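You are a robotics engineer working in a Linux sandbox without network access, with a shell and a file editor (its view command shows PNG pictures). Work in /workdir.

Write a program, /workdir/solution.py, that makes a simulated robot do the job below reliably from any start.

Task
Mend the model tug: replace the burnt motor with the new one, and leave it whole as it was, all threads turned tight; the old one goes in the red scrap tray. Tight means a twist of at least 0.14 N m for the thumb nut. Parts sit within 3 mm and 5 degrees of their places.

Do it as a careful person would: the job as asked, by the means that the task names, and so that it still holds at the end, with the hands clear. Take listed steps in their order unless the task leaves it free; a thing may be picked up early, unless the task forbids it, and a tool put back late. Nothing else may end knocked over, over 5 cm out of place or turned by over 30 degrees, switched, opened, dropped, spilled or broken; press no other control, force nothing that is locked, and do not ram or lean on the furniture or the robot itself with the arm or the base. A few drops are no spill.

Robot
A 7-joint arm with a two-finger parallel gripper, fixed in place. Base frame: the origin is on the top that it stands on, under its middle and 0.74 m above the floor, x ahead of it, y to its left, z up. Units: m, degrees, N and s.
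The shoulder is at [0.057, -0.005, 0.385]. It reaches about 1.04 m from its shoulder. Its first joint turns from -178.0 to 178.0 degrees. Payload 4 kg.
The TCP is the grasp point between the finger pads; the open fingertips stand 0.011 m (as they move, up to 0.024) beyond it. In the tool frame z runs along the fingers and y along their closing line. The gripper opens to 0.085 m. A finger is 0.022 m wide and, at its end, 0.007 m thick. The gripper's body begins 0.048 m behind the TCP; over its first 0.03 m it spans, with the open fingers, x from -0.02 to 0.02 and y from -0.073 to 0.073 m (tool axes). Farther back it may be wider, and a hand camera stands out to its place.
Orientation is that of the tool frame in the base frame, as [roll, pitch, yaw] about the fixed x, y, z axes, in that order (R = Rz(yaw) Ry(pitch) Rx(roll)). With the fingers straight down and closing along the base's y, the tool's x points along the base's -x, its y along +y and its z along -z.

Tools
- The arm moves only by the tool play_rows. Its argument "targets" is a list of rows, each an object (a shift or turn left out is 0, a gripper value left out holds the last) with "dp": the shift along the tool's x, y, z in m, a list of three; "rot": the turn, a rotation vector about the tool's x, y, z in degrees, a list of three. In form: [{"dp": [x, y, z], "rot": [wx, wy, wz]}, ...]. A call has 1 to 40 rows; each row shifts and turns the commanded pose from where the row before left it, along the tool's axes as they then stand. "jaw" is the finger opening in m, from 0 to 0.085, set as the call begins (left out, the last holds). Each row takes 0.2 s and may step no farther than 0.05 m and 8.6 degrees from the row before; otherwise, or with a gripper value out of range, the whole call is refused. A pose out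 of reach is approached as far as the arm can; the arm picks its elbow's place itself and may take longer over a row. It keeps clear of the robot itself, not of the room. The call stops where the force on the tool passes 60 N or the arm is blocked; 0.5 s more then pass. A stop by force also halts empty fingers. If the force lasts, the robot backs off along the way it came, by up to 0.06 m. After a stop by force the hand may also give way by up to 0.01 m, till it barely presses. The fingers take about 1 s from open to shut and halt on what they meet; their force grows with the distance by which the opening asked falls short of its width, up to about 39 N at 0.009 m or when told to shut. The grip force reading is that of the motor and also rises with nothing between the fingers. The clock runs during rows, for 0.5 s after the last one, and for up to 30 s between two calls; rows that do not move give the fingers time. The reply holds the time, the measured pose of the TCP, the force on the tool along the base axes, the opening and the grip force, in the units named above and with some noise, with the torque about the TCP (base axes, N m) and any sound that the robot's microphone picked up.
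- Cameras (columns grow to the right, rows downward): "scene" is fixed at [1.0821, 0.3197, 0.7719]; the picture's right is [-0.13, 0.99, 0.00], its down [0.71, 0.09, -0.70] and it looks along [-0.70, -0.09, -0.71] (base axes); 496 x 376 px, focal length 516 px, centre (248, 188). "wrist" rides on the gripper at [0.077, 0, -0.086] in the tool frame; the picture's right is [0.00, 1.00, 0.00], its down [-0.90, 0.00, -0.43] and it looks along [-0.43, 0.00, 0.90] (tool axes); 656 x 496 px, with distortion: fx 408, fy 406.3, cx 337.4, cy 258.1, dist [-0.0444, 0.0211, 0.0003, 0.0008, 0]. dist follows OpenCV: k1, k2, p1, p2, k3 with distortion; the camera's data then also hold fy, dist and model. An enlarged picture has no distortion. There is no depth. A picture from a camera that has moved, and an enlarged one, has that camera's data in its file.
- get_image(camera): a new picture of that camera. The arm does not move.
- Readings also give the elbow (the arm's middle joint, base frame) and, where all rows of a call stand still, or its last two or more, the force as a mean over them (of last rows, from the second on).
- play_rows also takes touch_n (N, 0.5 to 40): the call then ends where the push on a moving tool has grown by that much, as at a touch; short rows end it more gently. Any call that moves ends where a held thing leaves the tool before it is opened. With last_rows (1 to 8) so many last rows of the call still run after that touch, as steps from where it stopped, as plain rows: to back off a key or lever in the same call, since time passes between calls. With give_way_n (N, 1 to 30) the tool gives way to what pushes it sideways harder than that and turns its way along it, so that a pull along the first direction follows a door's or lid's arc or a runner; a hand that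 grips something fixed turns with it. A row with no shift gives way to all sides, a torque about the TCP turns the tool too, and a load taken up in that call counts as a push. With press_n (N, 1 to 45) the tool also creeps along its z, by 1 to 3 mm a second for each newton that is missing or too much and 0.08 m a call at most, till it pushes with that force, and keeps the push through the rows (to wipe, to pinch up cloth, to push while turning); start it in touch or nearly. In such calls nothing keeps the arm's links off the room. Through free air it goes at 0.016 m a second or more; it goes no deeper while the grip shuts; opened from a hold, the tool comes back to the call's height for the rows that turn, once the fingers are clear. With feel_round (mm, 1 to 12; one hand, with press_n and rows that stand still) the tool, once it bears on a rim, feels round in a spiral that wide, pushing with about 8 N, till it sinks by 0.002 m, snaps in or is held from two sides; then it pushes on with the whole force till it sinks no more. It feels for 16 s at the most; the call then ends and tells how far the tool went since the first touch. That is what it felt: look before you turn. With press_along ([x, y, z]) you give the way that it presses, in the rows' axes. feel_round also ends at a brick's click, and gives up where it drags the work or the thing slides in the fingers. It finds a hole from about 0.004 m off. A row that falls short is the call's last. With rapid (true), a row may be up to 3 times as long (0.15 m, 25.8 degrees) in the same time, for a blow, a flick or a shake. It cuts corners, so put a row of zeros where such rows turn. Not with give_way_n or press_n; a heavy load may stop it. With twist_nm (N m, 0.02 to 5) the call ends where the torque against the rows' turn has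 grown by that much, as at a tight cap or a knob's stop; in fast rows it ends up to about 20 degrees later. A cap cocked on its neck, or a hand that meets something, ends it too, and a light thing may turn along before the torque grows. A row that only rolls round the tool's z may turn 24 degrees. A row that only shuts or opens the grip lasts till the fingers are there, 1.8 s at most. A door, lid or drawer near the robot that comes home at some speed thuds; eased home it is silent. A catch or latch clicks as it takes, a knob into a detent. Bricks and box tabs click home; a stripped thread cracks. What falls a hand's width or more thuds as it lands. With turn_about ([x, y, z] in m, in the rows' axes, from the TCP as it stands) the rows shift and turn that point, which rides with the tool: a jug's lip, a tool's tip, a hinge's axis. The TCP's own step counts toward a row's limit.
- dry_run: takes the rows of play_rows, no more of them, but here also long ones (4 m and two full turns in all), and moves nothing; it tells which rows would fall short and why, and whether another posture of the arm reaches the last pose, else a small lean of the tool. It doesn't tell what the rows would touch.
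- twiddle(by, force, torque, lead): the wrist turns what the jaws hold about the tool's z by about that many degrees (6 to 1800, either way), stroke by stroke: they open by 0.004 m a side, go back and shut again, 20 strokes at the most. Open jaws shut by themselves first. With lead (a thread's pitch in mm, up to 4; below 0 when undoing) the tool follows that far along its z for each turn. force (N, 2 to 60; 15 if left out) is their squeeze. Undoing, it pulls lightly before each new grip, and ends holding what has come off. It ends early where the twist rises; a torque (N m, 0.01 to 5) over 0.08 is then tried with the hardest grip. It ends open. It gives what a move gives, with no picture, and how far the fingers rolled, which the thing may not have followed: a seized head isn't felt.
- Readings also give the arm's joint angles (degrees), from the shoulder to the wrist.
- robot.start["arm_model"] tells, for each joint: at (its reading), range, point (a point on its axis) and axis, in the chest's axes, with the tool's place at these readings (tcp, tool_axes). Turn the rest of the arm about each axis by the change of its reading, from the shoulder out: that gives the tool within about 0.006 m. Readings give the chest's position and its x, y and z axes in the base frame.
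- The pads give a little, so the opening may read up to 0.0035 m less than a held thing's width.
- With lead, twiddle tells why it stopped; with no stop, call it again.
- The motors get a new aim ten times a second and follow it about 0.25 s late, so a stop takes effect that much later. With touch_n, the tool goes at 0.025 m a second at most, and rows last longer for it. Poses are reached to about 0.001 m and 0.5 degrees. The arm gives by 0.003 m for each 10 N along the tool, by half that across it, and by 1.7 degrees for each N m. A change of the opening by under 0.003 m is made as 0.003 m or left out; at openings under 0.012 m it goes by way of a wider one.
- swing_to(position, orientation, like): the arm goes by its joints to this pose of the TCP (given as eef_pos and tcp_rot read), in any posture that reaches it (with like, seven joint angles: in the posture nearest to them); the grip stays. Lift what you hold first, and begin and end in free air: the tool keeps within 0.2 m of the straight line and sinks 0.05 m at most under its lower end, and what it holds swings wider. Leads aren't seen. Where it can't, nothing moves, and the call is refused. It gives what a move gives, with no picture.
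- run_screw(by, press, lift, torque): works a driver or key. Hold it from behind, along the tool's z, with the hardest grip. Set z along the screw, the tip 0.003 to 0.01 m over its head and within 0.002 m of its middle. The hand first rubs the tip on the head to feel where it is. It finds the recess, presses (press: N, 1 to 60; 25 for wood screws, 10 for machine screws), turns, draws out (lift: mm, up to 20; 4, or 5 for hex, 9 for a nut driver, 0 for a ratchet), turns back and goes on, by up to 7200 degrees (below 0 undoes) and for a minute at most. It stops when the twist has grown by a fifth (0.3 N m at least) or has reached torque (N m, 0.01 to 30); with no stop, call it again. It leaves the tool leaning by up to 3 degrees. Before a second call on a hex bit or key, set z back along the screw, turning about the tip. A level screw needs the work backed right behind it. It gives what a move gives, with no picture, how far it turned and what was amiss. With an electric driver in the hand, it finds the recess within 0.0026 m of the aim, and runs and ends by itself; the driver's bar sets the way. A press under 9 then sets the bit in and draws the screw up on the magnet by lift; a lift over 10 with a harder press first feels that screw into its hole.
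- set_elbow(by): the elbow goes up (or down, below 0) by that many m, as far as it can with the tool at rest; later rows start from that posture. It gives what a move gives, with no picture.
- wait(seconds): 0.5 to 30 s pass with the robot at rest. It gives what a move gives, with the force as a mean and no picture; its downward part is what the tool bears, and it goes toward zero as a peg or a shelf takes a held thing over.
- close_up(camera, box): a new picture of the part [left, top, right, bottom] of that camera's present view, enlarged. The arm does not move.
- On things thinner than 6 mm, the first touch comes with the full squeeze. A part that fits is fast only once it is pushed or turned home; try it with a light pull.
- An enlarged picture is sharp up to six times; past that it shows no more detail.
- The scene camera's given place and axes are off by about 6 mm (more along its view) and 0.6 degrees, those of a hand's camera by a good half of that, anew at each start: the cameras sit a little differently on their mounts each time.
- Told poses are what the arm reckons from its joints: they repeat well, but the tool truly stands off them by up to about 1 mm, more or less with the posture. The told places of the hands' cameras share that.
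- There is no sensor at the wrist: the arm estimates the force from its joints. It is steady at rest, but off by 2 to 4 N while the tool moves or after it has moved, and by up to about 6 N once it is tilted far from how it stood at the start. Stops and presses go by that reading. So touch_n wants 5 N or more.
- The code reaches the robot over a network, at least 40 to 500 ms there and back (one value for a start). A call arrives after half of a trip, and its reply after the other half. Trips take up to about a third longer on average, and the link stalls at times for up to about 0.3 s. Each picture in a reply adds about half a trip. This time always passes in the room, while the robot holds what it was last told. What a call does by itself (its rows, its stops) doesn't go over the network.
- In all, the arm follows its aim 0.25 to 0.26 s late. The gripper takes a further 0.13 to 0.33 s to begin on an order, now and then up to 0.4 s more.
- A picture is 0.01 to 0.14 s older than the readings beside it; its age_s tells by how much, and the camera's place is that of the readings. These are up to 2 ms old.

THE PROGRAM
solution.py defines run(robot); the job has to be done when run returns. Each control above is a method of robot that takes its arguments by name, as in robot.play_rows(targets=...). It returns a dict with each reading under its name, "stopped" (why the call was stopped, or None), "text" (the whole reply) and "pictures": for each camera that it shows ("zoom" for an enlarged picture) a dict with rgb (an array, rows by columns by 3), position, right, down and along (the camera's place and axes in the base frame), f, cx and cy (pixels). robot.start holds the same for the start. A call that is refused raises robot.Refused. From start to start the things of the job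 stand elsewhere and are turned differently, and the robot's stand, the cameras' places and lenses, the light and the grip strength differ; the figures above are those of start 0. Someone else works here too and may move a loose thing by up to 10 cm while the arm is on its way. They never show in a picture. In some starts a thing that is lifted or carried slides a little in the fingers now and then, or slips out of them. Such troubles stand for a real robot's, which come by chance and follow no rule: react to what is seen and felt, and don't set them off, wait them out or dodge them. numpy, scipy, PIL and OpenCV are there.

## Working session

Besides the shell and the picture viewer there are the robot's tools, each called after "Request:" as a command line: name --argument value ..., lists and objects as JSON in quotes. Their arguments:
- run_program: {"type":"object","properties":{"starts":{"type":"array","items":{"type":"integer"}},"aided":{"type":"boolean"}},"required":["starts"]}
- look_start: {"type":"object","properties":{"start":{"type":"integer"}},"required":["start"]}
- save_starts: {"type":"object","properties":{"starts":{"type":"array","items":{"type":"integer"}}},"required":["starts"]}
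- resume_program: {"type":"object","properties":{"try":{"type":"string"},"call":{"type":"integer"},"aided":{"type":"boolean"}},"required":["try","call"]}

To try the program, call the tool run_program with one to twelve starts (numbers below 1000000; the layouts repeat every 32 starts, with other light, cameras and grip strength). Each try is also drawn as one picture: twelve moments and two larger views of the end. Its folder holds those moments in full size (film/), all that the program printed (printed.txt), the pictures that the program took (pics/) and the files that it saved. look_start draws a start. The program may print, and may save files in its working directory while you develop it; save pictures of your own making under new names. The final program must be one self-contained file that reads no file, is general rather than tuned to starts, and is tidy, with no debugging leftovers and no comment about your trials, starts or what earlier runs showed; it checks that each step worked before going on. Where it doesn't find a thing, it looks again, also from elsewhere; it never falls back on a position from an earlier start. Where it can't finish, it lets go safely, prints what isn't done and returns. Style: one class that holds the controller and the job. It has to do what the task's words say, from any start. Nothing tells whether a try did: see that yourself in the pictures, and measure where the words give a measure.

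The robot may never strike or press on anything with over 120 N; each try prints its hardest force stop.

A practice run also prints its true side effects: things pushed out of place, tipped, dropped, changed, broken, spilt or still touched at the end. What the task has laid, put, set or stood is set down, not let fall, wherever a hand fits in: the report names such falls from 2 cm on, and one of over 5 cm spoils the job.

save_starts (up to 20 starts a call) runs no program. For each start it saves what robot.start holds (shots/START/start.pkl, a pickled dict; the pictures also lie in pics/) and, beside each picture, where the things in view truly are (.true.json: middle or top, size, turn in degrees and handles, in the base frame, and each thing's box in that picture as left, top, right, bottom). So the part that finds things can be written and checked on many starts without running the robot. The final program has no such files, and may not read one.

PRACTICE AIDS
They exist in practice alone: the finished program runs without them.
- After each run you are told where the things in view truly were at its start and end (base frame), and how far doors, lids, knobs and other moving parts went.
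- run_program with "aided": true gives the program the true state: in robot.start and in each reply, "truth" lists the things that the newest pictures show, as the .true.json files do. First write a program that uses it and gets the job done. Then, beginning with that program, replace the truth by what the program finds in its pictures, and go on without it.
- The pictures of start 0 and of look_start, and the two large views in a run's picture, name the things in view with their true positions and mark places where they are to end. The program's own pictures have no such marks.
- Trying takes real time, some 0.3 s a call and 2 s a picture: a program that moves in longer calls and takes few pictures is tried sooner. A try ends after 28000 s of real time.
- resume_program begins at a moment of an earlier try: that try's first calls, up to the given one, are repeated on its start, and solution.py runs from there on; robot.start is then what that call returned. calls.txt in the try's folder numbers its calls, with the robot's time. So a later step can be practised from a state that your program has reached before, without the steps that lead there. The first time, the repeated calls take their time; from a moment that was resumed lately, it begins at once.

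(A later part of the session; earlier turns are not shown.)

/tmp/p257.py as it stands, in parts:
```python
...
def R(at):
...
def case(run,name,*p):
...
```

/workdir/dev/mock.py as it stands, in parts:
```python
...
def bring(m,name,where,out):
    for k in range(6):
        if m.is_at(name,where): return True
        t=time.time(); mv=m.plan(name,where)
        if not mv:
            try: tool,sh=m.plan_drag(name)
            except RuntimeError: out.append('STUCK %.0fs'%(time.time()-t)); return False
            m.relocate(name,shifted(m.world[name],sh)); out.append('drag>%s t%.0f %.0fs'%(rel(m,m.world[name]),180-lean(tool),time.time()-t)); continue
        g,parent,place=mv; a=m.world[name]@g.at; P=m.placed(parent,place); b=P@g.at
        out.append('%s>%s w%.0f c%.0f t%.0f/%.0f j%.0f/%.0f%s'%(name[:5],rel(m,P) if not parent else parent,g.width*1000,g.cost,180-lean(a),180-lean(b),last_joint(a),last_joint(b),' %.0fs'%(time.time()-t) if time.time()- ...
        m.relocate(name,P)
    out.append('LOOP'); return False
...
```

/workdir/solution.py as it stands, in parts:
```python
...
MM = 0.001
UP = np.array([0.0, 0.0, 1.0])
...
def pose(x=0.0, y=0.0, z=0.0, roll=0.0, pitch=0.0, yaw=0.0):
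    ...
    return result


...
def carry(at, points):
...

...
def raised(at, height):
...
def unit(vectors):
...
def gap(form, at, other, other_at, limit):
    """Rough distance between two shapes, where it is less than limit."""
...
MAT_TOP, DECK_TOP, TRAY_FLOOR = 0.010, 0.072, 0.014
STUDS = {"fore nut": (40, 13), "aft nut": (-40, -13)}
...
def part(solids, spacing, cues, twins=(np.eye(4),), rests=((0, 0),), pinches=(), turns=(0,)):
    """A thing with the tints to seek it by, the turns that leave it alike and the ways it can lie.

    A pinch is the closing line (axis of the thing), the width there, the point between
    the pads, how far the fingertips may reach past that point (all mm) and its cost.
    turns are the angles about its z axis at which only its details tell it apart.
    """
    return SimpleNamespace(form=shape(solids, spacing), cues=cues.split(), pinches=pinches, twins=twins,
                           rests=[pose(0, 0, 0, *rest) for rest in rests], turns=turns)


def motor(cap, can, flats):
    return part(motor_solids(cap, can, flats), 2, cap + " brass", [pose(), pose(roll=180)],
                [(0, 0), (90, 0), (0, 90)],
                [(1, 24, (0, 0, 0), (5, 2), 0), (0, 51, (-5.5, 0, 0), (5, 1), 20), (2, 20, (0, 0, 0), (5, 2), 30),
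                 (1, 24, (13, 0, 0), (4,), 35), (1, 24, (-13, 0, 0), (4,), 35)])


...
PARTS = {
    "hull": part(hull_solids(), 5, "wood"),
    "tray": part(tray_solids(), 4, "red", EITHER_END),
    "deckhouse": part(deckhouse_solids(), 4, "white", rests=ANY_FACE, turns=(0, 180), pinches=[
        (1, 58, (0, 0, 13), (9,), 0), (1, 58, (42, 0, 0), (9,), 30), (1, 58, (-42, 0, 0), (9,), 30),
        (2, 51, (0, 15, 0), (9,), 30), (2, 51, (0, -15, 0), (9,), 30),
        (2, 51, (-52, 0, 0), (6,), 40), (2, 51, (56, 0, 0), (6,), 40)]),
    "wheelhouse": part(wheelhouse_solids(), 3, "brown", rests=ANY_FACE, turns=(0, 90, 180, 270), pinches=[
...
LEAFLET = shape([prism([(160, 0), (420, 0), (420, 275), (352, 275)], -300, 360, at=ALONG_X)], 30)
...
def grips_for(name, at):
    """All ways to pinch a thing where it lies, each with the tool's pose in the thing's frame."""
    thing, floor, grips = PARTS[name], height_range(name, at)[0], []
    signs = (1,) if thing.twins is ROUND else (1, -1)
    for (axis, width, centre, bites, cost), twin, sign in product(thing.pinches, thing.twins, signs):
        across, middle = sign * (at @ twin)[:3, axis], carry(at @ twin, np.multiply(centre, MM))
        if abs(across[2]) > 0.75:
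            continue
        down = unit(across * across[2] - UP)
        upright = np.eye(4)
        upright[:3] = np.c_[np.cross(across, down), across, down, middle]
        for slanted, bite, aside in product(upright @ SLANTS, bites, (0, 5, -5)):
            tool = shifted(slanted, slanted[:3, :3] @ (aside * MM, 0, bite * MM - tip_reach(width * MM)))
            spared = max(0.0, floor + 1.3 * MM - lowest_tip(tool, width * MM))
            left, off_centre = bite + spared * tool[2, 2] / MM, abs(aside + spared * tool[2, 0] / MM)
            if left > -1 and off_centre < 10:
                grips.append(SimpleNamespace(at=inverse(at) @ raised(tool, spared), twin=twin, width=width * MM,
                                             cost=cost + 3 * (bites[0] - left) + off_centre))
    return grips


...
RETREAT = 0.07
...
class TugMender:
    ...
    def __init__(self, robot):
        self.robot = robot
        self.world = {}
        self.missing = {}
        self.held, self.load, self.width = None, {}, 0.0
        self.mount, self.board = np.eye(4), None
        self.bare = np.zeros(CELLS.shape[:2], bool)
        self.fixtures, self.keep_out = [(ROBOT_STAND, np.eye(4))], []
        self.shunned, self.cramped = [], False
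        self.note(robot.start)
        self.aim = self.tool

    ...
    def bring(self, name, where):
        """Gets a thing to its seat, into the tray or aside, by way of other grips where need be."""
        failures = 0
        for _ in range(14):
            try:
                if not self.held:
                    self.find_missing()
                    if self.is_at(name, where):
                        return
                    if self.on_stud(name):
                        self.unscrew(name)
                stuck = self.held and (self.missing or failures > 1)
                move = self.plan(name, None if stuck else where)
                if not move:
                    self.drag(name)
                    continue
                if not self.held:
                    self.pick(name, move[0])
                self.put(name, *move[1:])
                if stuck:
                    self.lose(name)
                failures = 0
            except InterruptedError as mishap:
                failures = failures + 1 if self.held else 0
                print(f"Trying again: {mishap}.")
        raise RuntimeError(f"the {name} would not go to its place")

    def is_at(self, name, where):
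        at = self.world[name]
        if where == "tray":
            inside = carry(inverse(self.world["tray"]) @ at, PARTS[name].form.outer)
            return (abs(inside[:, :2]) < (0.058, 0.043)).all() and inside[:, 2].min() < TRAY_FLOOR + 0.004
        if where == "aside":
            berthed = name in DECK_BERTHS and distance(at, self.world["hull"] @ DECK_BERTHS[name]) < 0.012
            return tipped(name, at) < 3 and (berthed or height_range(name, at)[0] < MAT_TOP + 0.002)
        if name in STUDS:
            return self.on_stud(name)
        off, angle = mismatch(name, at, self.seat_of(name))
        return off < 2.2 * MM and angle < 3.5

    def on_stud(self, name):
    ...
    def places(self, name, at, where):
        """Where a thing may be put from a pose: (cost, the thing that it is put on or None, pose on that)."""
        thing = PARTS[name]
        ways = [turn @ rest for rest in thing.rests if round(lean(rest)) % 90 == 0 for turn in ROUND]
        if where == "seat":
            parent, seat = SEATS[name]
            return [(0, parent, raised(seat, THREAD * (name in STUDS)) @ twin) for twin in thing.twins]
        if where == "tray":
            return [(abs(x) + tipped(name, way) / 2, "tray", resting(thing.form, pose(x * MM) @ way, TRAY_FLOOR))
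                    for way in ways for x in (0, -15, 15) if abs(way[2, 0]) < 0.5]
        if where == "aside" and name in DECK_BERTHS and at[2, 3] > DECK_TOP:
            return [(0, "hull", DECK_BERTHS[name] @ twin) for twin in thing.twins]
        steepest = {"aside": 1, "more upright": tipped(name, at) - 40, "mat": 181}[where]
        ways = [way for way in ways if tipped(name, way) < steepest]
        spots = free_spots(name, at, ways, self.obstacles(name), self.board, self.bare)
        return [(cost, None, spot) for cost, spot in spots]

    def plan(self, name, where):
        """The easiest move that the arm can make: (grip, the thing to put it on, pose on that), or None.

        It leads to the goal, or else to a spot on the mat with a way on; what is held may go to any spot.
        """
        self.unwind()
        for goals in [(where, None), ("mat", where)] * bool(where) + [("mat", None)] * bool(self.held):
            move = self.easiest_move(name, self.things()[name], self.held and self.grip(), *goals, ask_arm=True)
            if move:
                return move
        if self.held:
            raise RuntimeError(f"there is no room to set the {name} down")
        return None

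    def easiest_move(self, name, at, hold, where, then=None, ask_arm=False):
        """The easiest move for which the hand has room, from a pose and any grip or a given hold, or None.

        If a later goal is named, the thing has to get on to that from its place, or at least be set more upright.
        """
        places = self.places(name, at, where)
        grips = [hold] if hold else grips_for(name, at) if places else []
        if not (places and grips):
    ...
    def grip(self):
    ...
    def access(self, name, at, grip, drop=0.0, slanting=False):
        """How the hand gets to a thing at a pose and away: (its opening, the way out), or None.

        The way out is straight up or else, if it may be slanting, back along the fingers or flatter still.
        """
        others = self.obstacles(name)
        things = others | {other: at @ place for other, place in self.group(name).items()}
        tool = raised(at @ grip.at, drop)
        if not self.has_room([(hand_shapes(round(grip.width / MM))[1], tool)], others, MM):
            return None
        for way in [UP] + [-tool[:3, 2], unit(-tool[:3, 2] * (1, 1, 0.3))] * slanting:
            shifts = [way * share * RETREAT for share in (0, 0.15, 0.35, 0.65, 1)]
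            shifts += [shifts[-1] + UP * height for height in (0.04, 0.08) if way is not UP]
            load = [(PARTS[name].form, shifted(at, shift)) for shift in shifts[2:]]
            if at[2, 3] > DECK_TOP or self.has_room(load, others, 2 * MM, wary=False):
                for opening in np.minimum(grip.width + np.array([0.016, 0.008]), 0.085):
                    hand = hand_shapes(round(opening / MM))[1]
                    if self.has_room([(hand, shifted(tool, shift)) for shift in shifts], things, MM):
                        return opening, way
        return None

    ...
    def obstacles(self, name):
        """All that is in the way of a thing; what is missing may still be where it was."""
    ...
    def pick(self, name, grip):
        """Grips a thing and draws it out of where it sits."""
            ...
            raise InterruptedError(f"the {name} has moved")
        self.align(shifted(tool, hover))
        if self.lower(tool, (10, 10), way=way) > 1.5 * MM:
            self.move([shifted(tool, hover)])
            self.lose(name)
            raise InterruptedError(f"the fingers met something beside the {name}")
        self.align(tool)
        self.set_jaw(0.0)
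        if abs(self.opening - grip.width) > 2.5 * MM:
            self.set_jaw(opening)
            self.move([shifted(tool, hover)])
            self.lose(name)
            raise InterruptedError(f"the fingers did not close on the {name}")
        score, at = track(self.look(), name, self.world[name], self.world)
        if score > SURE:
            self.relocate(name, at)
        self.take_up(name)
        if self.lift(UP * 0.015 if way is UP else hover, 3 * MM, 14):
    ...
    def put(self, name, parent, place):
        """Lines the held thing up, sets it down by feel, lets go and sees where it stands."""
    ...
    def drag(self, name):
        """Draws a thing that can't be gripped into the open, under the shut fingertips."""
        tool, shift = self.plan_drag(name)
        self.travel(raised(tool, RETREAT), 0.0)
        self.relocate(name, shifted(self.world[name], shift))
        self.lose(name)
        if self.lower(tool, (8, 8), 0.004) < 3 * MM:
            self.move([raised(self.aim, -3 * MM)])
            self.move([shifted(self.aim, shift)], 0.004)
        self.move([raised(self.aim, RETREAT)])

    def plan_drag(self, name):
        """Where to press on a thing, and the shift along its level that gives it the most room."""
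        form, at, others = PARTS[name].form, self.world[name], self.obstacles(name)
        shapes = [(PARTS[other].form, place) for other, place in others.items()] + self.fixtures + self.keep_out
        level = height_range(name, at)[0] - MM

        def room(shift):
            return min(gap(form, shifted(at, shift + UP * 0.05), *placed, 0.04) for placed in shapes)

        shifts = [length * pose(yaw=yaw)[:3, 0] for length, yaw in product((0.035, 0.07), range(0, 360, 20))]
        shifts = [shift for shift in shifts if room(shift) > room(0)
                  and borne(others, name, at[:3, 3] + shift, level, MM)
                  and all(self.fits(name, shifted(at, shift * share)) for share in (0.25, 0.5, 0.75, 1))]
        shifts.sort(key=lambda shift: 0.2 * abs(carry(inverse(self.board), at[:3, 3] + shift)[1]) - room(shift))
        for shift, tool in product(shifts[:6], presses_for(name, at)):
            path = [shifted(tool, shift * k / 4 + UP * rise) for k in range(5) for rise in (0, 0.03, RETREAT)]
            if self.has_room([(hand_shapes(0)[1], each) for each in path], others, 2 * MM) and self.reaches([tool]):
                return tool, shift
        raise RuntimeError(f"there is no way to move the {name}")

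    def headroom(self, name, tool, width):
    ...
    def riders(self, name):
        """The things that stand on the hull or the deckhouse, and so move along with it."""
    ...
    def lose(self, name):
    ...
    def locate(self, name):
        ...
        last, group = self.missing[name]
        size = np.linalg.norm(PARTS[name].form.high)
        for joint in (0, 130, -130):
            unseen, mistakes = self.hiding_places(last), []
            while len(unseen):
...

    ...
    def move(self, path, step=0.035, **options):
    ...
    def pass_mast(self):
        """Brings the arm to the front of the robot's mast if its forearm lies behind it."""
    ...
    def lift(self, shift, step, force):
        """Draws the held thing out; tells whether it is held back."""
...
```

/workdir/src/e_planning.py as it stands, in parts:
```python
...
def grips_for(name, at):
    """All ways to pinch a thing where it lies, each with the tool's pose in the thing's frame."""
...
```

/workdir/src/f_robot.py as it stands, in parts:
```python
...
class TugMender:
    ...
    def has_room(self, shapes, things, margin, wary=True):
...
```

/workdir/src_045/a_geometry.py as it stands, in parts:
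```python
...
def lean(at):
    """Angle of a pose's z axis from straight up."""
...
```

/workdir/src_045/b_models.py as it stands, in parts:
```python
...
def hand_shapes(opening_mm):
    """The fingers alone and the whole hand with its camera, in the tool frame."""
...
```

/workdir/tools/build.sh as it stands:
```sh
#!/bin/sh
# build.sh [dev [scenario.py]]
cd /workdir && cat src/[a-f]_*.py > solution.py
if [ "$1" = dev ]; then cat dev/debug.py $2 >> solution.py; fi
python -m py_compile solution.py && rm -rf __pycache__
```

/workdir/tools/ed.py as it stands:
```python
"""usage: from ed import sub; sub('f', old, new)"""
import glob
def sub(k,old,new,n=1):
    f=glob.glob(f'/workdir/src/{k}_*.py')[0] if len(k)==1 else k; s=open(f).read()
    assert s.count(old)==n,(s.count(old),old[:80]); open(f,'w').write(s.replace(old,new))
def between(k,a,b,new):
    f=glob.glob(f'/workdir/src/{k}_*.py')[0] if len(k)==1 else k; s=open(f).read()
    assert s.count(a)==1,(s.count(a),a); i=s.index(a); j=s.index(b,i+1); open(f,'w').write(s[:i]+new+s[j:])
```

```bash
cd /workdir
PYTHONPATH=tools python - <<'E'
from ed import *
sub('b','''    A pinch is the closing line (axis of the thing), the width there, the point between
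    the pads, how far the fingertips may reach past that point (all mm) and its cost.
''','''    A pinch is the closing line (axis of the thing, or None for level and across its x axis), the width there,
    the point between the pads, how far the fingertips may reach past that point (all mm) and its cost.
''')
sub('b','''(1, 24, (13, 0, 0), (4,), 35), (1, 24, (-13, 0, 0), (4,), 35)])''','''(1, 24, (13, 0, 0), (4,), 35), (1, 24, (-13, 0, 0), (4,), 35), (None, 24, (0, 0, 0), (4,), 32)])''')
sub('e','''        across, middle = sign * (at @ twin)[:3, axis], carry(at @ twin, np.multiply(centre, MM))
        if abs(across[2]) > 0.75:
            continue
''','''        across = sign * (np.cross(UP, at[:3, 0]) if axis is None else (at @ twin)[:3, axis])
        if np.linalg.norm(across[:2]) < 0.66:
            continue
        across, middle = unit(across), carry(at @ twin, np.multiply(centre, MM))
''')
sub('f','''        if abs(self.opening - grip.width) > 2.5 * MM:
''','''        if abs(self.opening - grip.width) > 5 * MM:
''')
sub('f','''        self.shunned, self.cramped = [], False
''','''        self.shunned, self.cramped, self.sides = [], False, [0, 130, -130]
''')
sub('f','''        for joint in (0, 130, -130):
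''','''        for joint in self.sides:
''')
sub('f','''        failures = 0
        for _ in range(14):
''','''        failures, clearings = 0, 0
        for _ in range(14):
''')
sub('f','''                if not move:
                    self.drag(name)
                    continue
                if not self.held:
                    self.pick(name, move[0])
                self.put(name, *move[1:])
                if stuck:
                    self.lose(name)
                failures = 0
''','''                if move:
                    if not self.held:
                        self.pick(name, move[0])
                    self.put(name, *move[1:])
                    if stuck:
                        self.lose(name)
                elif not self.drag(name):
                    clearings += 1
                    if clearings > 3:
                        break
                    self.make_way(name)
                failures = 0
''')
sub('f','''        """Gets a thing to its seat, into the tray or aside, by way of other grips where need be."""''','''        """Gets a thing to its seat, into the tray, aside or apart from the rest, by way of other grips if need be."""''')
sub('f','''        if name in STUDS:
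            return self.on_stud(name)
''','''        if where == "apart":
            return all(gap(PARTS[name].form, at, PARTS[other].form, place, 0.04) >= 0.04
                       for other, place in self.obstacles(name).items() if PARTS[other].pinches)
        if name in STUDS:
            return self.on_stud(name)
''')
sub('f','''{"aside": 1, "more upright"''','''{"aside": 1, "apart": 1, "more upright"''')
sub('f','''        """Draws a thing that can't be gripped into the open, under the shut fingertips."""
        tool, shift = self.plan_drag(name)
        self.travel''','''        """Draws a thing that can't be gripped into the open, under the shut fingertips; tells if there was a way."""
        tool, shift = self.plan_drag(name)
        if tool is None:
            return False
        self.travel''')
sub('f','''        self.move([raised(self.aim, RETREAT)])

    def plan_drag''','''        self.move([raised(self.aim, RETREAT)])
        return True

    def plan_drag''')
sub('f','''        raise RuntimeError(f"there is no way to move the {name}")
''','''        return None, None

    def make_way(self, name):
        """Gives the hand more room round a thing that it can't get at, and has it sought anew from another side."""
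        for other in ("deckhouse", "clamp"):
            if other != name and other in self.world and self.is_at(other, "aside"):
                self.bring(other, "apart")
        self.keep_out = [(LEAFLET, self.board @ pose(y=0.02))]
        self.sides = self.sides[1:] + self.sides[:1]
        self.lose(name)
''')
E
sed -i 's/try: tool,sh=m.plan_drag(name)/tool,sh=m.plan_drag(name)/; s/except RuntimeError: out.append(.STUCK/if tool is None: out.append('"'"'STUCK/' dev/mock.py; sed -n 15,26p dev/mock.py; tools/build.sh; awk 'length>120' solution.py
cat > /tmp/p2.py <<'E'
exec(open('/tmp/p257.py').read().split("if __name__")[0])
case('046_start293','new motor',0,-2.4,85.5,19.2,.3,.7)
case('046_start293','new motor',0,-1,86.5,35,.3,.7)
case('046_start290','clamp',-18.4,-95.5,30.8,102.6,.2,-14.3)
print(m.is_at('deckhouse','apart')); out=[]; print(bring(m,'deckhouse','apart',out),out); out=[]; print(bring(m,'clamp','aside',out),out)
case('046_start296','new motor',-24.5,163.1,9.9,0,0,-.5)
m.keep_out=[(LEAFLET, m.board @ pose(y=0.02))]; m.world.pop('burnt motor',0); out=[]; print(bring(m,'new motor','seat',out),out)
E
python /tmp/p2.py
```

```text
def rel(m,at):
    d=inverse(m.board)@at; return '(%.0f %.0f %.0f|%.0f)'%(*d[:3,3]*1000,lean(d))
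def bring(m,name,where,out):
    for k in range(6):
        if m.is_at(name,where): return True
        t=time.time(); mv=m.plan(name,where)
        if not mv:
            tool,sh=m.plan_drag(name)
            if tool is None: out.append('STUCK %.0fs'%(time.time()-t)); return False
            m.relocate(name,shifted(m.world[name],sh)); out.append('drag>%s t%.0f %.0fs'%(rel(m,m.world[name]),180-lean(tool),time.time()-t)); continue
        g,parent,place=mv; a=m.world[name]@g.at; P=m.placed(parent,place); b=P@g.at
        out.append('%s>%s w%.0f c%.0f t%.0f/%.0f j%.0f/%.0f%s'%(name[:5],rel(m,P) if not parent else parent,g.width*1000,g.cost,180-lean(a),180-lean(b),last_joint(a),last_joint(b),' %.0fs'%(time.time()-t) if time.time()-t>1.5 else ''))
046_start293 1372 32 [(0, 0.024, 0.45, True), (8, 0.024, 0.41, True), (8, 0.024, 0.5, True), (16, 0.024, 0.36, True), (16, 0.024, 0.54, True), (19, 0.024, 0.48, True), (32, 0.024, 0.28, True), (32, 0.024, 0.62, True)] | no leaflet 32 [(0, 0.024), (8, 0.024), (16, 0.024), (19, 0.024), (32, 0.024)]
   True ['new m>(-60 110 20|0) w24 c9 t19/0 j19/-10']
046_start293 1164 36 [(0, 0.024, 0.45, True), (8, 0.024, 0.41, True), (8, 0.024, 0.5, True), (16, 0.024, 0.36, True), (16, 0.024, 0.54, True), (24, 0.024, 0.32, True), (24, 0.024, 0.58, True), (32, 0.024, 0.28, True)] | no leaflet 36 [(0, 0.024), (8, 0.024), (16, 0.024), (24, 0.024), (32, 0.024)]
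   True ['new m>(-150 -110 30|90) w24 c37 t32/58 j-170/122 5s', 'new m>(-160 -120 20|180) w24 c35 t39/51 j-154/-61']
046_start290 228 0 [] | no leaflet 0 []
   False ['STUCK 0s']
False
True ['drag>(-59 -175 36|0) t0 1s']
False ['STUCK 0s']
046_start296 1548 0 [] | no leaflet 200 [(0, 0.051000000000000004), (8, 0.051000000000000004), (16, 0.051000000000000004), (24, 0.051000000000000004), (32, 0.051000000000000004), (39, 0.051000000000000004), (45, 0.051000000000000004), (51, 0.051000000000000004)]
   True []
True ['new m>(-20 110 20|0) w51 c20 t0/0 j-94/-86 2s', 'new m>hull w24 c0 t0/0 j4/17']
```

```bash
cd /workdir && PYTHONPATH=tools python - <<'E'
from ed import *
sub('f','''                elif not self.drag(name):
''','''                elif where == "apart":
                    return
                elif not self.drag(name):
''')
E
cat > /tmp/p2.py <<'E'
exec(open('/tmp/p257.py').read().split("if __name__")[0])
case('046_start290','clamp',-18.4,-95.5,30.8,102.6,.2,-14.3)
for n,a in m.world.items(): print(n,R(a))
name='deckhouse'; at=m.world[name]; others=m.obstacles(name); things=m.world
print(gap(PARTS[name].form,at,PARTS['clamp'].form,m.world['clamp'],0.05))
for g in grips_for(name,at):
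    t=at@g.at
    if lean(t)>170 and m.has_room([(hand_shapes(round(g.width/MM)+8)[1],t)],things,MM): print(R(t),g.width,g.cost)
E
python /tmp/p2.py; python tools/show.py 2 1 046_start290:43,44
```

```text
046_start290 228 0 [] | no leaflet 0 []
   False ['STUCK 0s']
hull (-0 -1 0|0 0 0)
burnt motor (-0 -1 85|0 0 0)
tray (235 50 0|0 -0 180)
new motor (-226 100 20|-0 -0 172)
deckhouse (1 -140 36|-0 0 -15)
wheelhouse (34 -149 79|0 0 -15)
funnel (-27 -132 81|0 0 -15)
fore nut (86 0 79|0 0 -30)
aft nut (-85 -2 79|-0 -0 -150)
clamp (-18 -96 31|103 0 -14)
-6.991669341019358e-05
```

View /workdir/view/a.png

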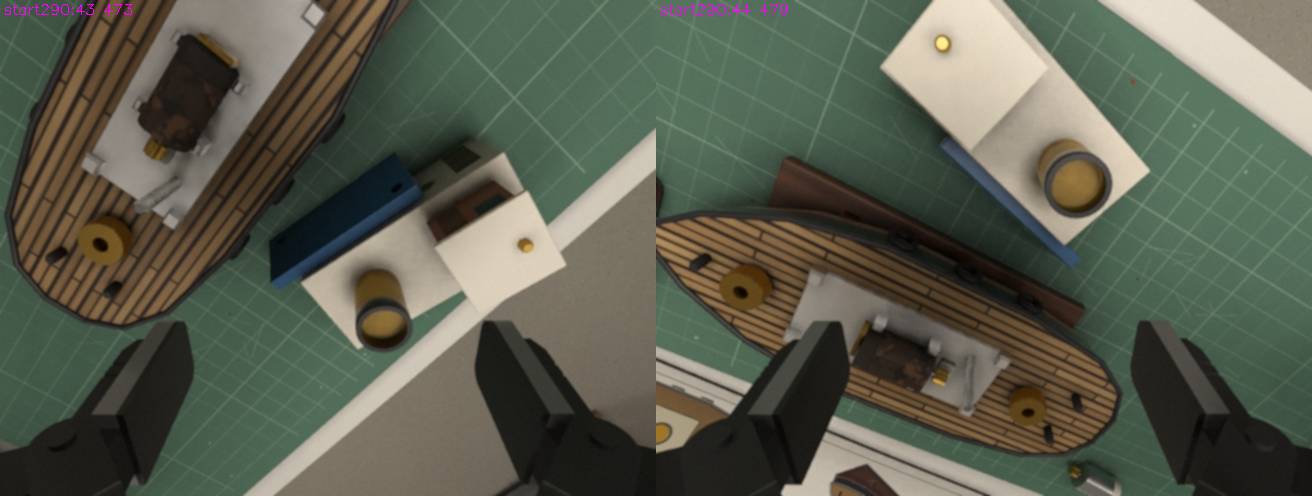

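```bash
cd /workdir && PYTHONPATH=tools python - <<'E'
from ed import *
sub('b','''(2, 51, (0, 15, 0), (9,), 30), (2, 51, (0, -15, 0), (9,), 30),
''','''(1, 58, (0, 0, 23), (3,), 60), (2, 51, (0, 15, 0), (9,), 30), (2, 51, (0, -15, 0), (9,), 30),
''')
sub('f','''            if at[2, 3] > DECK_TOP or self.has_room(load, others, 2 * MM, wary=False):''','''            if at[2, 3] > DECK_TOP or self.riders(name) or self.has_room(load, others, 2 * MM, wary=False):''')
E
tools/build.sh; awk 'length>120' solution.py
cat > /tmp/p2.py <<'E'
exec(open('/tmp/p257.py').read().split("if __name__")[0])
case('046_start290','clamp',-18.4,-95.5,30.8,102.6,.2,-14.3)
print(m.is_at('deckhouse','apart')); out=[]; print(bring(m,'deckhouse','apart',out),out); out=[]; print(bring(m,'clamp','aside',out),out)
E
python /tmp/p2.py; cat /tmp/m1.py; (python /tmp/m1.py 0 > /tmp/m1_0.txt 2>&1 &  python /tmp/m1.py 1 > /tmp/m1_1.txt 2>&1; wait); cat /tmp/m1_0.txt /tmp/m1_1.txt | cut -c1-260
```

```text
046_start290 228 0 [] | no leaflet 0 []
   False ['STUCK 0s']
False
True ['deckh>(-200 -120 36|0) w58 c60 t0/0 j1/-8']
True ['clamp>(60 -130 60|90) w8 c30 t41/51 j7/-3 2s', 'clamp>(60 -140 14|0) w44 c5 t45/45 j-70/-1']
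import sys; A=sys.argv[1:]; sys.argv=sys.argv[:1]
exec(open('/workdir/dev/mock.py').read())
for s in range(int(A[0]),32,2):
    m=mender(s); out=[]; t=time.time()
    ok=all(bring(m,n,w,out) for n,w in JOB)
    print(s,ok,len(out),'%.0fs'%(time.time()-t),' | '.join(o for o in out if o.startswith('new m')) if len(out)>10 else '',flush=True)
0 True 10 1s 
2 True 10 1s 
4 True 10 1s 
6 True 10 1s 
8 True 10 1s 
10 True 11 4s new m>(-80 110 20|0) w51 c20 t0/0 j74/89 3s | new m>hull w24 c0 t0/0 j-1/12
12 True 10 1s 
14 True 10 2s 
16 True 10 1s 
18 True 10 1s 
20 True 10 1s 
22 True 10 1s 
24 True 10 1s 
26 True 10 1s 
28 True 10 1s 
30 True 10 1s 
1 True 10 1s 
3 True 10 2s 
5 True 10 1s 
7 True 11 7s new m>(-40 110 20|0) w51 c20 t0/0 j72/75 6s | new m>hull w24 c0 t0/0 j-14/0
9 True 10 1s 
11 True 10 1s 
13 True 10 1s 
15 True 10 1s 
17 True 11 4s new m>(-50 110 20|0) w51 c20 t0/0 j-70/89 3s | new m>hull w24 c0 t0/0 j-1/12
19 True 10 1s 
21 True 10 1s 
23 True 10 1s 
25 True 10 1s 
27 True 11 3s new m>(-10 110 20|0) w51 c20 t0/0 j114/-93 2s | new m>hull w24 c0 t0/0 j-3/9
29 True 11 3s new m>(-40 110 20|0) w51 c20 t0/0 j80/-93 2s | new m>hull w24 c0 t0/0 j-3/9
31 True 10 1s 
```

```bash
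cd /workdir && rm -rf src_051 && cp -r src src_051 && tools/build.sh && sed -n 1,32p solution.py && grep -n "def bring" -A34 solution.py && grep -c "" solution.py && grep -nE "open\(|pickle|truth|DEV" solution.py
```

```text
"""Replaces the burnt motor of the model tug and closes the tug again.

Every thing is modelled as a few convex prisms.  The same models serve to find
and measure things in the pictures and to plan grips that touch nothing else.
Poses are 4 x 4 matrices in metres; the shapes are written down in millimetres.
"""
from contextlib import suppress
from functools import cache
from itertools import islice, product
from types import SimpleNamespace

import cv2
import numpy as np
from numpy.linalg import inv as inverse
from scipy.optimize import least_squares
from scipy.spatial.transform import Rotation

MM = 0.001
UP = np.array([0.0, 0.0, 1.0])

# For each tint: log(red / green) and log(blue / green) against the mat's, their tolerance, the range of
# log brightness against the mat's, and the way in RGB in which it stands out from what is around it.
TINTS = {
    "mat": (0.0, 0.0, 0.10, -1.2, 0.8, (0, 0, 0)),
    "white": (0.29, 0.07, 0.11, -0.75, 3.0, (1, 1, 2)),
    "steel": (0.29, 0.07, 0.14, -5.0, 3.0, (0, 0, 0)),
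    "dark": (0.35, 0.06, 0.16, -5.0, -0.35, (-1, -1, -1)),
    "wood": (0.47, -0.13, 0.13, -1.2, 0.8, (0, 0, 0)),
    "brown": (0.64, -0.02, 0.16, -1.8, 0.4, (0, 0, 0)),
    "yellow": (0.50, -0.66, 0.23, -1.3, 1.2, (1, 0, -1)),
    "brass": (0.46, -0.54, 0.19, -1.3, 3.0, (1, 0, -1)),
    "polished": (0.40, -0.54, 0.35, -2.5, 3.0, (0, 0, 0)),
1183:    def bring(self, name, where):
1184-        """Gets a thing to its seat, into the tray, aside or apart from the rest, by way of other grips if need be."""
1185-        failures, clearings = 0, 0
1186-        for _ in range(14):
1187-            try:
1188-                if not self.held:
1189-                    self.find_missing()
1190-                    if self.is_at(name, where):
1191-                        return
1192-                    if self.on_stud(name):
1193-                        self.unscrew(name)
1194-                stuck = self.held and (self.missing or failures > 1)
1195-                move = self.plan(name, None if stuck else where)
1196-                if move:
1197-                    if not self.held:
1198-                        self.pick(name, move[0])
1199-                    self.put(name, *move[1:])
1200-                    if stuck:
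1201-                        self.lose(name)
1202-                elif where == "apart":
1203-                    return
1204-                elif not self.drag(name):
1205-                    clearings += 1
1206-                    if clearings > 3:
1207-                        break
1208-                    self.make_way(name)
1209-                failures = 0
1210-            except InterruptedError as mishap:
1211-                failures = failures + 1 if self.held else 0
1212-                print(f"Trying again: {mishap}.")
1213-        raise RuntimeError(f"the {name} would not go to its place")
1214-
1215-    def is_at(self, name, where):
1216-        at = self.world[name]
1217-        if where == "tray":
1878
```

Request:
run_program --starts '[1000,1001,1002,1003,1004,1005,1006,1007,1008,1009,1010,1011]'

```text
start 1000: the program ran to its end; ended at 940 s after 558 calls; force stops 0; side effects: none; picture: runs/051_start1000/film.png
truly, at the start (base frame, m): new motor middle [0.046, -0.235, 0.02], turned -44.0 degrees; tug deckhouse middle [0.295, -0.426, 0.102], turned -45.0 degrees; tug wheelhouse middle [0.319, -0.45, 0.143], turned -45.0 degrees; yellow funnel middle [0.274, -0.405, 0.143], turned -45.0 degrees; tug tray top [0.496, -0.557, 0.014], turned -45.0 degrees; tug hull middle [0.295, -0.426, 0.062], turned -45.0 degrees; tug repair board middle [0.274, -0.448, 0.005], turned -45.0 degrees; leaflet middle [0.527, -0.277, 0.133], turned -41.0 degrees; red scrap tray middle [0.496, -0.557, 0.021], turned -45.0 degrees
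truly, at the end (base frame, m): tug deckhouse middle [0.295, -0.427, 0.102], turned -45.0 degrees; tug wheelhouse middle [0.319, -0.451, 0.143], turned -45.0 degrees; yellow funnel middle [0.274, -0.406, 0.143], turned -45.0 degrees; burnt motor middle [0.494, -0.555, 0.024], turned -45.0 degrees; tug tray top [0.497, -0.557, 0.014], turned -45.0 degrees; tug hull middle [0.296, -0.427, 0.062], turned -45.0 degrees; tug repair board middle [0.274, -0.448, 0.005], turned -45.0 degrees; leaflet middle [0.527, -0.277, 0.133], turned -41.0 degrees; red scrap tray middle [0.497, -0.557, 0.021], turned -45.0 degrees
The tug is mended.

start 1001: the program ran to its end; ended at 1115 s after 565 calls; force stops 0; side effects: none; picture: runs/051_start1001/film.png
truly, at the start (base frame, m): new motor middle [0.033, 0.302, 0.02], turned 70.0 degrees; tug deckhouse middle [0.143, 0.51, 0.102], turned 90.0 degrees; tug wheelhouse middle [0.143, 0.544, 0.143], turned 90.0 degrees; yellow funnel middle [0.143, 0.48, 0.143], turned 90.0 degrees; tug tray top [0.093, 0.745, 0.014], turned 90.0 degrees; tug hull middle [0.143, 0.51, 0.062], turned 90.0 degrees; tug repair board middle [0.173, 0.51, 0.005], turned 90.0 degrees
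truly, at the end (base frame, m): tug deckhouse middle [0.143, 0.51, 0.102], turned 90.0 degrees; tug wheelhouse middle [0.143, 0.544, 0.143], turned 90.0 degrees; yellow funnel middle [0.143, 0.48, 0.143], turned 90.0 degrees; burnt motor middle [0.093, 0.74, 0.024], turned 90.0 degrees; tug tray top [0.093, 0.745, 0.014], turned 90.0 degrees; tug hull middle [0.143, 0.51, 0.062], turned 90.0 degrees; tug repair board middle [0.173, 0.51, 0.005], turned 90.0 degrees; leaflet middle [-0.132, 0.507, 0.133], turned 94.0 degrees; red scrap tray middle [0.093, 0.745, 0.021], turned 90.0 degrees
The tug is mended.

start 1002: the program ran to its end; ended at 964 s after 584 calls; force stops 0; side effects: none; picture: runs/051_start1002/film.png
truly, at the start (base frame, m): new motor middle [0.332, 0.266, 0.02], turned 28.0 degrees; tug deckhouse middle [0.462, 0.26, 0.102], turned 45.0 degrees; tug wheelhouse middle [0.486, 0.284, 0.143], turned 45.0 degrees; yellow funnel middle [0.44, 0.238, 0.143], turned 45.0 degrees; tug tray top [0.592, 0.461, 0.014], turned 45.0 degrees; leaflet middle [0.289, 0.523, 0.133], turned 36.0 degrees
truly, at the end (base frame, m): tug deckhouse middle [0.462, 0.259, 0.102], turned 45.0 degrees; tug wheelhouse middle [0.486, 0.283, 0.143], turned 45.0 degrees; yellow funnel middle [0.441, 0.238, 0.143], turned 45.0 degrees; burnt motor middle [0.589, 0.458, 0.024], turned 45.0 degrees; tug tray top [0.592, 0.461, 0.014], turned 45.0 degrees; tug hull middle [0.461, 0.259, 0.062], turned 45.0 degrees; tug repair board middle [0.483, 0.238, 0.005], turned 45.0 degrees; red scrap tray middle [0.592, 0.461, 0.021], turned 45.0 degrees; leaflet middle [0.289, 0.523, 0.133], turned 36.0 degrees
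The tug is mended.

start 1003: the program ran to its end; ended at 959 s after 567 calls; force stops 0; side effects: none; picture: runs/051_start1003/film.png
truly, at the start (base frame, m): new motor middle [0.264, -0.115, 0.02], turned 44.0 degrees; tug deckhouse middle [0.51, -0.043, 0.102], turned 0.0 degrees; tug wheelhouse middle [0.544, -0.043, 0.143], turned 0.0 degrees; yellow funnel middle [0.48, -0.043, 0.143], turned 0.0 degrees; tug tray top [0.745, 0.007, 0.014], turned 0.0 degrees; leaflet middle [0.544, 0.268, 0.133], turned -15.0 degrees; tug hull middle [0.51, -0.043, 0.062], turned 0.0 degrees
truly, at the end (base frame, m): tug deckhouse middle [0.51, -0.044, 0.102], turned 1.0 degrees; tug wheelhouse middle [0.544, -0.043, 0.143], turned 1.0 degrees; yellow funnel middle [0.48, -0.044, 0.143], turned 0.0 degrees; burnt motor middle [0.741, 0.007, 0.024], turned 0.0 degrees; tug tray top [0.745, 0.007, 0.014], turned 0.0 degrees; tug hull middle [0.51, -0.044, 0.062], turned 0.0 degrees; tug repair board middle [0.51, -0.073, 0.005], turned 0.0 degrees; red scrap tray middle [0.745, 0.007, 0.021], turned 0.0 degrees; leaflet middle [0.544, 0.268, 0.133], turned -15.0 degrees
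The tug is mended.

start 1004: the program ran to its end; ended at 993 s after 568 calls; force stops 0; side effects: none; picture: runs/051_start1004/film.png
truly, at the start (base frame, m): new motor middle [0.273, -0.194, 0.02], turned -11.0 degrees; tug deckhouse middle [0.51, -0.143, 0.102], turned 0.0 degrees; tug wheelhouse middle [0.544, -0.143, 0.143], turned 0.0 degrees; yellow funnel middle [0.48, -0.143, 0.143], turned 0.0 degrees; tug tray top [0.745, -0.093, 0.014], turned 0.0 degrees; tug hull middle [0.51, -0.143, 0.062], turned 0.0 degrees; tug repair board middle [0.51, -0.173, 0.005], turned 0.0 degrees
truly, at the end (base frame, m): tug deckhouse middle [0.51, -0.143, 0.102], turned 0.0 degrees; tug wheelhouse middle [0.544, -0.143, 0.143], turned 0.0 degrees; yellow funnel middle [0.48, -0.143, 0.143], turned 0.0 degrees; burnt motor middle [0.741, -0.093, 0.024], turned 1.0 degrees; tug tray top [0.745, -0.093, 0.014], turned 0.0 degrees; tug hull middle [0.51, -0.143, 0.062], turned 0.0 degrees; tug repair board middle [0.51, -0.173, 0.005], turned 0.0 degrees; leaflet middle [0.473, 0.129, 0.133], turned 1.0 degrees; red scrap tray middle [0.745, -0.093, 0.021], turned 0.0 degrees
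The tug is mended.

start 1005: the program ran to its end; ended at 951 s after 599 calls; force stops 0; side effects: none; picture: runs/051_start1005/film.png
truly, at the start (base frame, m): new motor middle [0.388, 0.059, 0.02], turned 62.0 degrees; tug deckhouse middle [0.462, 0.26, 0.102], turned 45.0 degrees; tug wheelhouse middle [0.486, 0.284, 0.143], turned 45.0 degrees; yellow funnel middle [0.44, 0.238, 0.143], turned 45.0 degrees; tug tray top [0.592, 0.461, 0.014], turned 45.0 degrees; tug hull middle [0.462, 0.26, 0.062], turned 45.0 degrees; tug repair board middle [0.483, 0.238, 0.005], turned 45.0 degrees
truly, at the end (base frame, m): tug deckhouse middle [0.463, 0.259, 0.102], turned 45.0 degrees; tug wheelhouse middle [0.487, 0.283, 0.143], turned 45.0 degrees; yellow funnel middle [0.442, 0.238, 0.143], turned 46.0 degrees; burnt motor middle [0.589, 0.458, 0.024], turned 45.0 degrees; tug tray top [0.593, 0.461, 0.014], turned 45.0 degrees; tug hull middle [0.463, 0.259, 0.062], turned 45.0 degrees; tug repair board middle [0.483, 0.238, 0.005], turned 45.0 degrees; red scrap tray middle [0.593, 0.461, 0.021], turned 45.0 degrees; leaflet middle [0.264, 0.503, 0.133], turned 31.0 degrees
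Trying again: the aft nut slipped out of the fingers.
The tug is mended.

start 1006: the program ran to its end; ended at 1179 s after 656 calls; force stops 0; side effects: none; picture: runs/051_start1006/film.png
truly, at the start (base frame, m): new motor middle [0.49, 0.142, 0.02], turned -128.0 degrees; tug deckhouse middle [0.462, 0.26, 0.102], turned 45.0 degrees; tug wheelhouse middle [0.486, 0.284, 0.143], turned 45.0 degrees; yellow funnel middle [0.441, 0.238, 0.143], turned 45.0 degrees; tug tray top [0.593, 0.461, 0.014], turned 45.0 degrees; leaflet middle [0.272, 0.489, 0.133], turned 42.0 degrees; tug hull middle [0.462, 0.26, 0.062], turned 45.0 degrees; tug repair board middle [0.483, 0.238, 0.005], turned 45.0 degrees; red scrap tray middle [0.593, 0.461, 0.021], turned 45.0 degrees
truly, at the end (base frame, m): tug deckhouse middle [0.463, 0.259, 0.102], turned 45.0 degrees; tug wheelhouse middle [0.487, 0.284, 0.143], turned 46.0 degrees; yellow funnel middle [0.441, 0.238, 0.143], turned 45.0 degrees; burnt motor middle [0.59, 0.459, 0.024], turned 45.0 degrees; tug tray top [0.593, 0.461, 0.014], turned 45.0 degrees; tug hull middle [0.463, 0.259, 0.062], turned 45.0 degrees; tug repair board middle [0.483, 0.239, 0.005], turned 45.0 degrees; leaflet middle [0.272, 0.489, 0.133], turned 42.0 degrees; red scrap tray middle [0.593, 0.461, 0.021], turned 45.0 degrees
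Trying again: the clamp is not where it was.
Trying again: the clamp slipped out of the fingers.
The tug is mended.

start 1007: the program ran to its end; ended at 922 s after 570 calls; force stops 0; side effects: none; picture: runs/051_start1007/film.png
truly, at the start (base frame, m): new motor middle [0.362, 0.069, 0.02], turned 14.0 degrees; tug deckhouse middle [0.51, -0.043, 0.102], turned 0.0 degrees; tug wheelhouse middle [0.544, -0.043, 0.143], turned 0.0 degrees; yellow funnel middle [0.48, -0.043, 0.143], turned 0.0 degrees; tug tray top [0.745, 0.007, 0.014], turned 0.0 degrees; tug hull middle [0.51, -0.043, 0.062], turned 0.0 degrees; leaflet middle [0.634, 0.287, 0.133], turned -10.0 degrees; tug repair board middle [0.51, -0.073, 0.005], turned 0.0 degrees
truly, at the end (base frame, m): tug deckhouse middle [0.51, -0.045, 0.102], turned 0.0 degrees; tug wheelhouse middle [0.544, -0.045, 0.143], turned 0.0 degrees; yellow funnel middle [0.479, -0.045, 0.143], turned 0.0 degrees; burnt motor middle [0.743, 0.006, 0.024], turned 0.0 degrees; tug tray top [0.745, 0.007, 0.014], turned 0.0 degrees; tug hull middle [0.509, -0.045, 0.062], turned 0.0 degrees; tug repair board middle [0.51, -0.073, 0.005], turned 0.0 degrees; red scrap tray middle [0.745, 0.007, 0.021], turned 0.0 degrees; leaflet middle [0.634, 0.287, 0.133], turned -10.0 degrees
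The tug is mended.

start 1008: the program ran to its end; ended at 931 s after 565 calls; force stops 0; side effects: none; picture: runs/051_start1008/film.png
truly, at the start (base frame, m): new motor middle [0.305, -0.164, 0.02], turned -92.0 degrees; tug deckhouse middle [0.51, -0.143, 0.102], turned 0.0 degrees; tug wheelhouse middle [0.544, -0.143, 0.143], turned 0.0 degrees; yellow funnel middle [0.48, -0.143, 0.143], turned 0.0 degrees; tug tray top [0.745, -0.093, 0.014], turned 0.0 degrees
truly, at the end (base frame, m): tug deckhouse middle [0.51, -0.143, 0.102], turned 1.0 degrees; tug wheelhouse middle [0.544, -0.143, 0.143], turned 1.0 degrees; yellow funnel middle [0.48, -0.143, 0.143], turned 1.0 degrees; burnt motor middle [0.74, -0.093, 0.024], turned 0.0 degrees; tug tray top [0.745, -0.093, 0.014], turned 0.0 degrees; tug hull middle [0.51, -0.143, 0.062], turned 0.0 degrees; tug repair board middle [0.51, -0.173, 0.005], turned 0.0 degrees; red scrap tray middle [0.745, -0.093, 0.021], turned 0.0 degrees; leaflet middle [0.525, 0.171, 0.133], turned 18.0 degrees
Trying again: the clamp is not where it was.
The tug is mended.

start 1009: the program ran to its end; ended at 979 s after 591 calls; force stops 0; side effects: none; picture: runs/051_start1009/film.png
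truly, at the start (base frame, m): new motor middle [0.357, 0.298, 0.02], turned -115.0 degrees; tug deckhouse middle [0.462, 0.26, 0.102], turned 45.0 degrees; tug wheelhouse middle [0.486, 0.284, 0.143], turned 45.0 degrees; yellow funnel middle [0.44, 0.238, 0.143], turned 45.0 degrees; tug tray top [0.592, 0.461, 0.014], turned 45.0 degrees; leaflet middle [0.324, 0.509, 0.133], turned 41.0 degrees
truly, at the end (base frame, m): tug deckhouse middle [0.462, 0.26, 0.102], turned 45.0 degrees; tug wheelhouse middle [0.485, 0.284, 0.143], turned 45.0 degrees; yellow funnel middle [0.44, 0.239, 0.143], turned 45.0 degrees; tug hull middle [0.462, 0.259, 0.062], turned 45.0 degrees; tug repair board middle [0.483, 0.239, 0.005], turned 45.0 degrees; leaflet middle [0.324, 0.509, 0.133], turned 41.0 degrees; red scrap tray middle [0.592, 0.461, 0.021], turned 45.0 degrees
The tug is mended.

start 1010: the program ran to its end; ended at 924 s after 565 calls; force stops 0; side effects: none; picture: runs/051_start1010/film.png
truly, at the start (base frame, m): new motor middle [0.041, 0.302, 0.02], turned -103.0 degrees; tug deckhouse middle [0.093, 0.51, 0.102], turned 90.0 degrees; tug wheelhouse middle [0.093, 0.544, 0.143], turned 90.0 degrees; yellow funnel middle [0.093, 0.48, 0.143], turned 90.0 degrees; tug tray top [0.043, 0.745, 0.014], turned 90.0 degrees; leaflet middle [-0.22, 0.536, 0.133], turned 102.0 degrees; tug hull middle [0.093, 0.51, 0.062], turned 90.0 degrees; tug repair board middle [0.123, 0.51, 0.005], turned 90.0 degrees
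truly, at the end (base frame, m): tug deckhouse middle [0.093, 0.51, 0.102], turned 90.0 degrees; tug wheelhouse middle [0.093, 0.544, 0.143], turned 90.0 degrees; yellow funnel middle [0.093, 0.48, 0.143], turned 90.0 degrees; burnt motor middle [0.043, 0.741, 0.024], turned 90.0 degrees; tug tray top [0.043, 0.745, 0.014], turned 90.0 degrees; tug hull middle [0.093, 0.51, 0.062], turned 90.0 degrees; tug repair board middle [0.123, 0.51, 0.005], turned 90.0 degrees; red scrap tray middle [0.043, 0.745, 0.021], turned 90.0 degrees; leaflet middle [-0.22, 0.536, 0.133], turned 102.0 degrees
The tug is mended.

start 1011: the program ran to its end; ended at 943 s after 563 calls; force stops 0; side effects: none; picture: runs/051_start1011/film.png
truly, at the start (base frame, m): new motor middle [0.051, 0.317, 0.02], turned -31.0 degrees; tug deckhouse middle [0.143, 0.51, 0.102], turned 90.0 degrees; tug wheelhouse middle [0.143, 0.544, 0.143], turned 90.0 degrees; yellow funnel middle [0.143, 0.48, 0.143], turned 90.0 degrees; tug tray top [0.093, 0.745, 0.014], turned 90.0 degrees
truly, at the end (base frame, m): tug deckhouse middle [0.143, 0.51, 0.102], turned 91.0 degrees; tug wheelhouse middle [0.143, 0.544, 0.143], turned 91.0 degrees; yellow funnel middle [0.144, 0.48, 0.143], turned 91.0 degrees; burnt motor middle [0.094, 0.739, 0.024], turned 90.0 degrees; tug tray top [0.093, 0.745, 0.014], turned 90.0 degrees; tug hull middle [0.143, 0.51, 0.062], turned 90.0 degrees; tug repair board middle [0.173, 0.51, 0.005], turned 90.0 degrees; leaflet middle [-0.138, 0.48, 0.133], turned 91.0 degrees; red scrap tray middle [0.093, 0.745, 0.021], turned 90.0 degrees
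The tug is mended.
```

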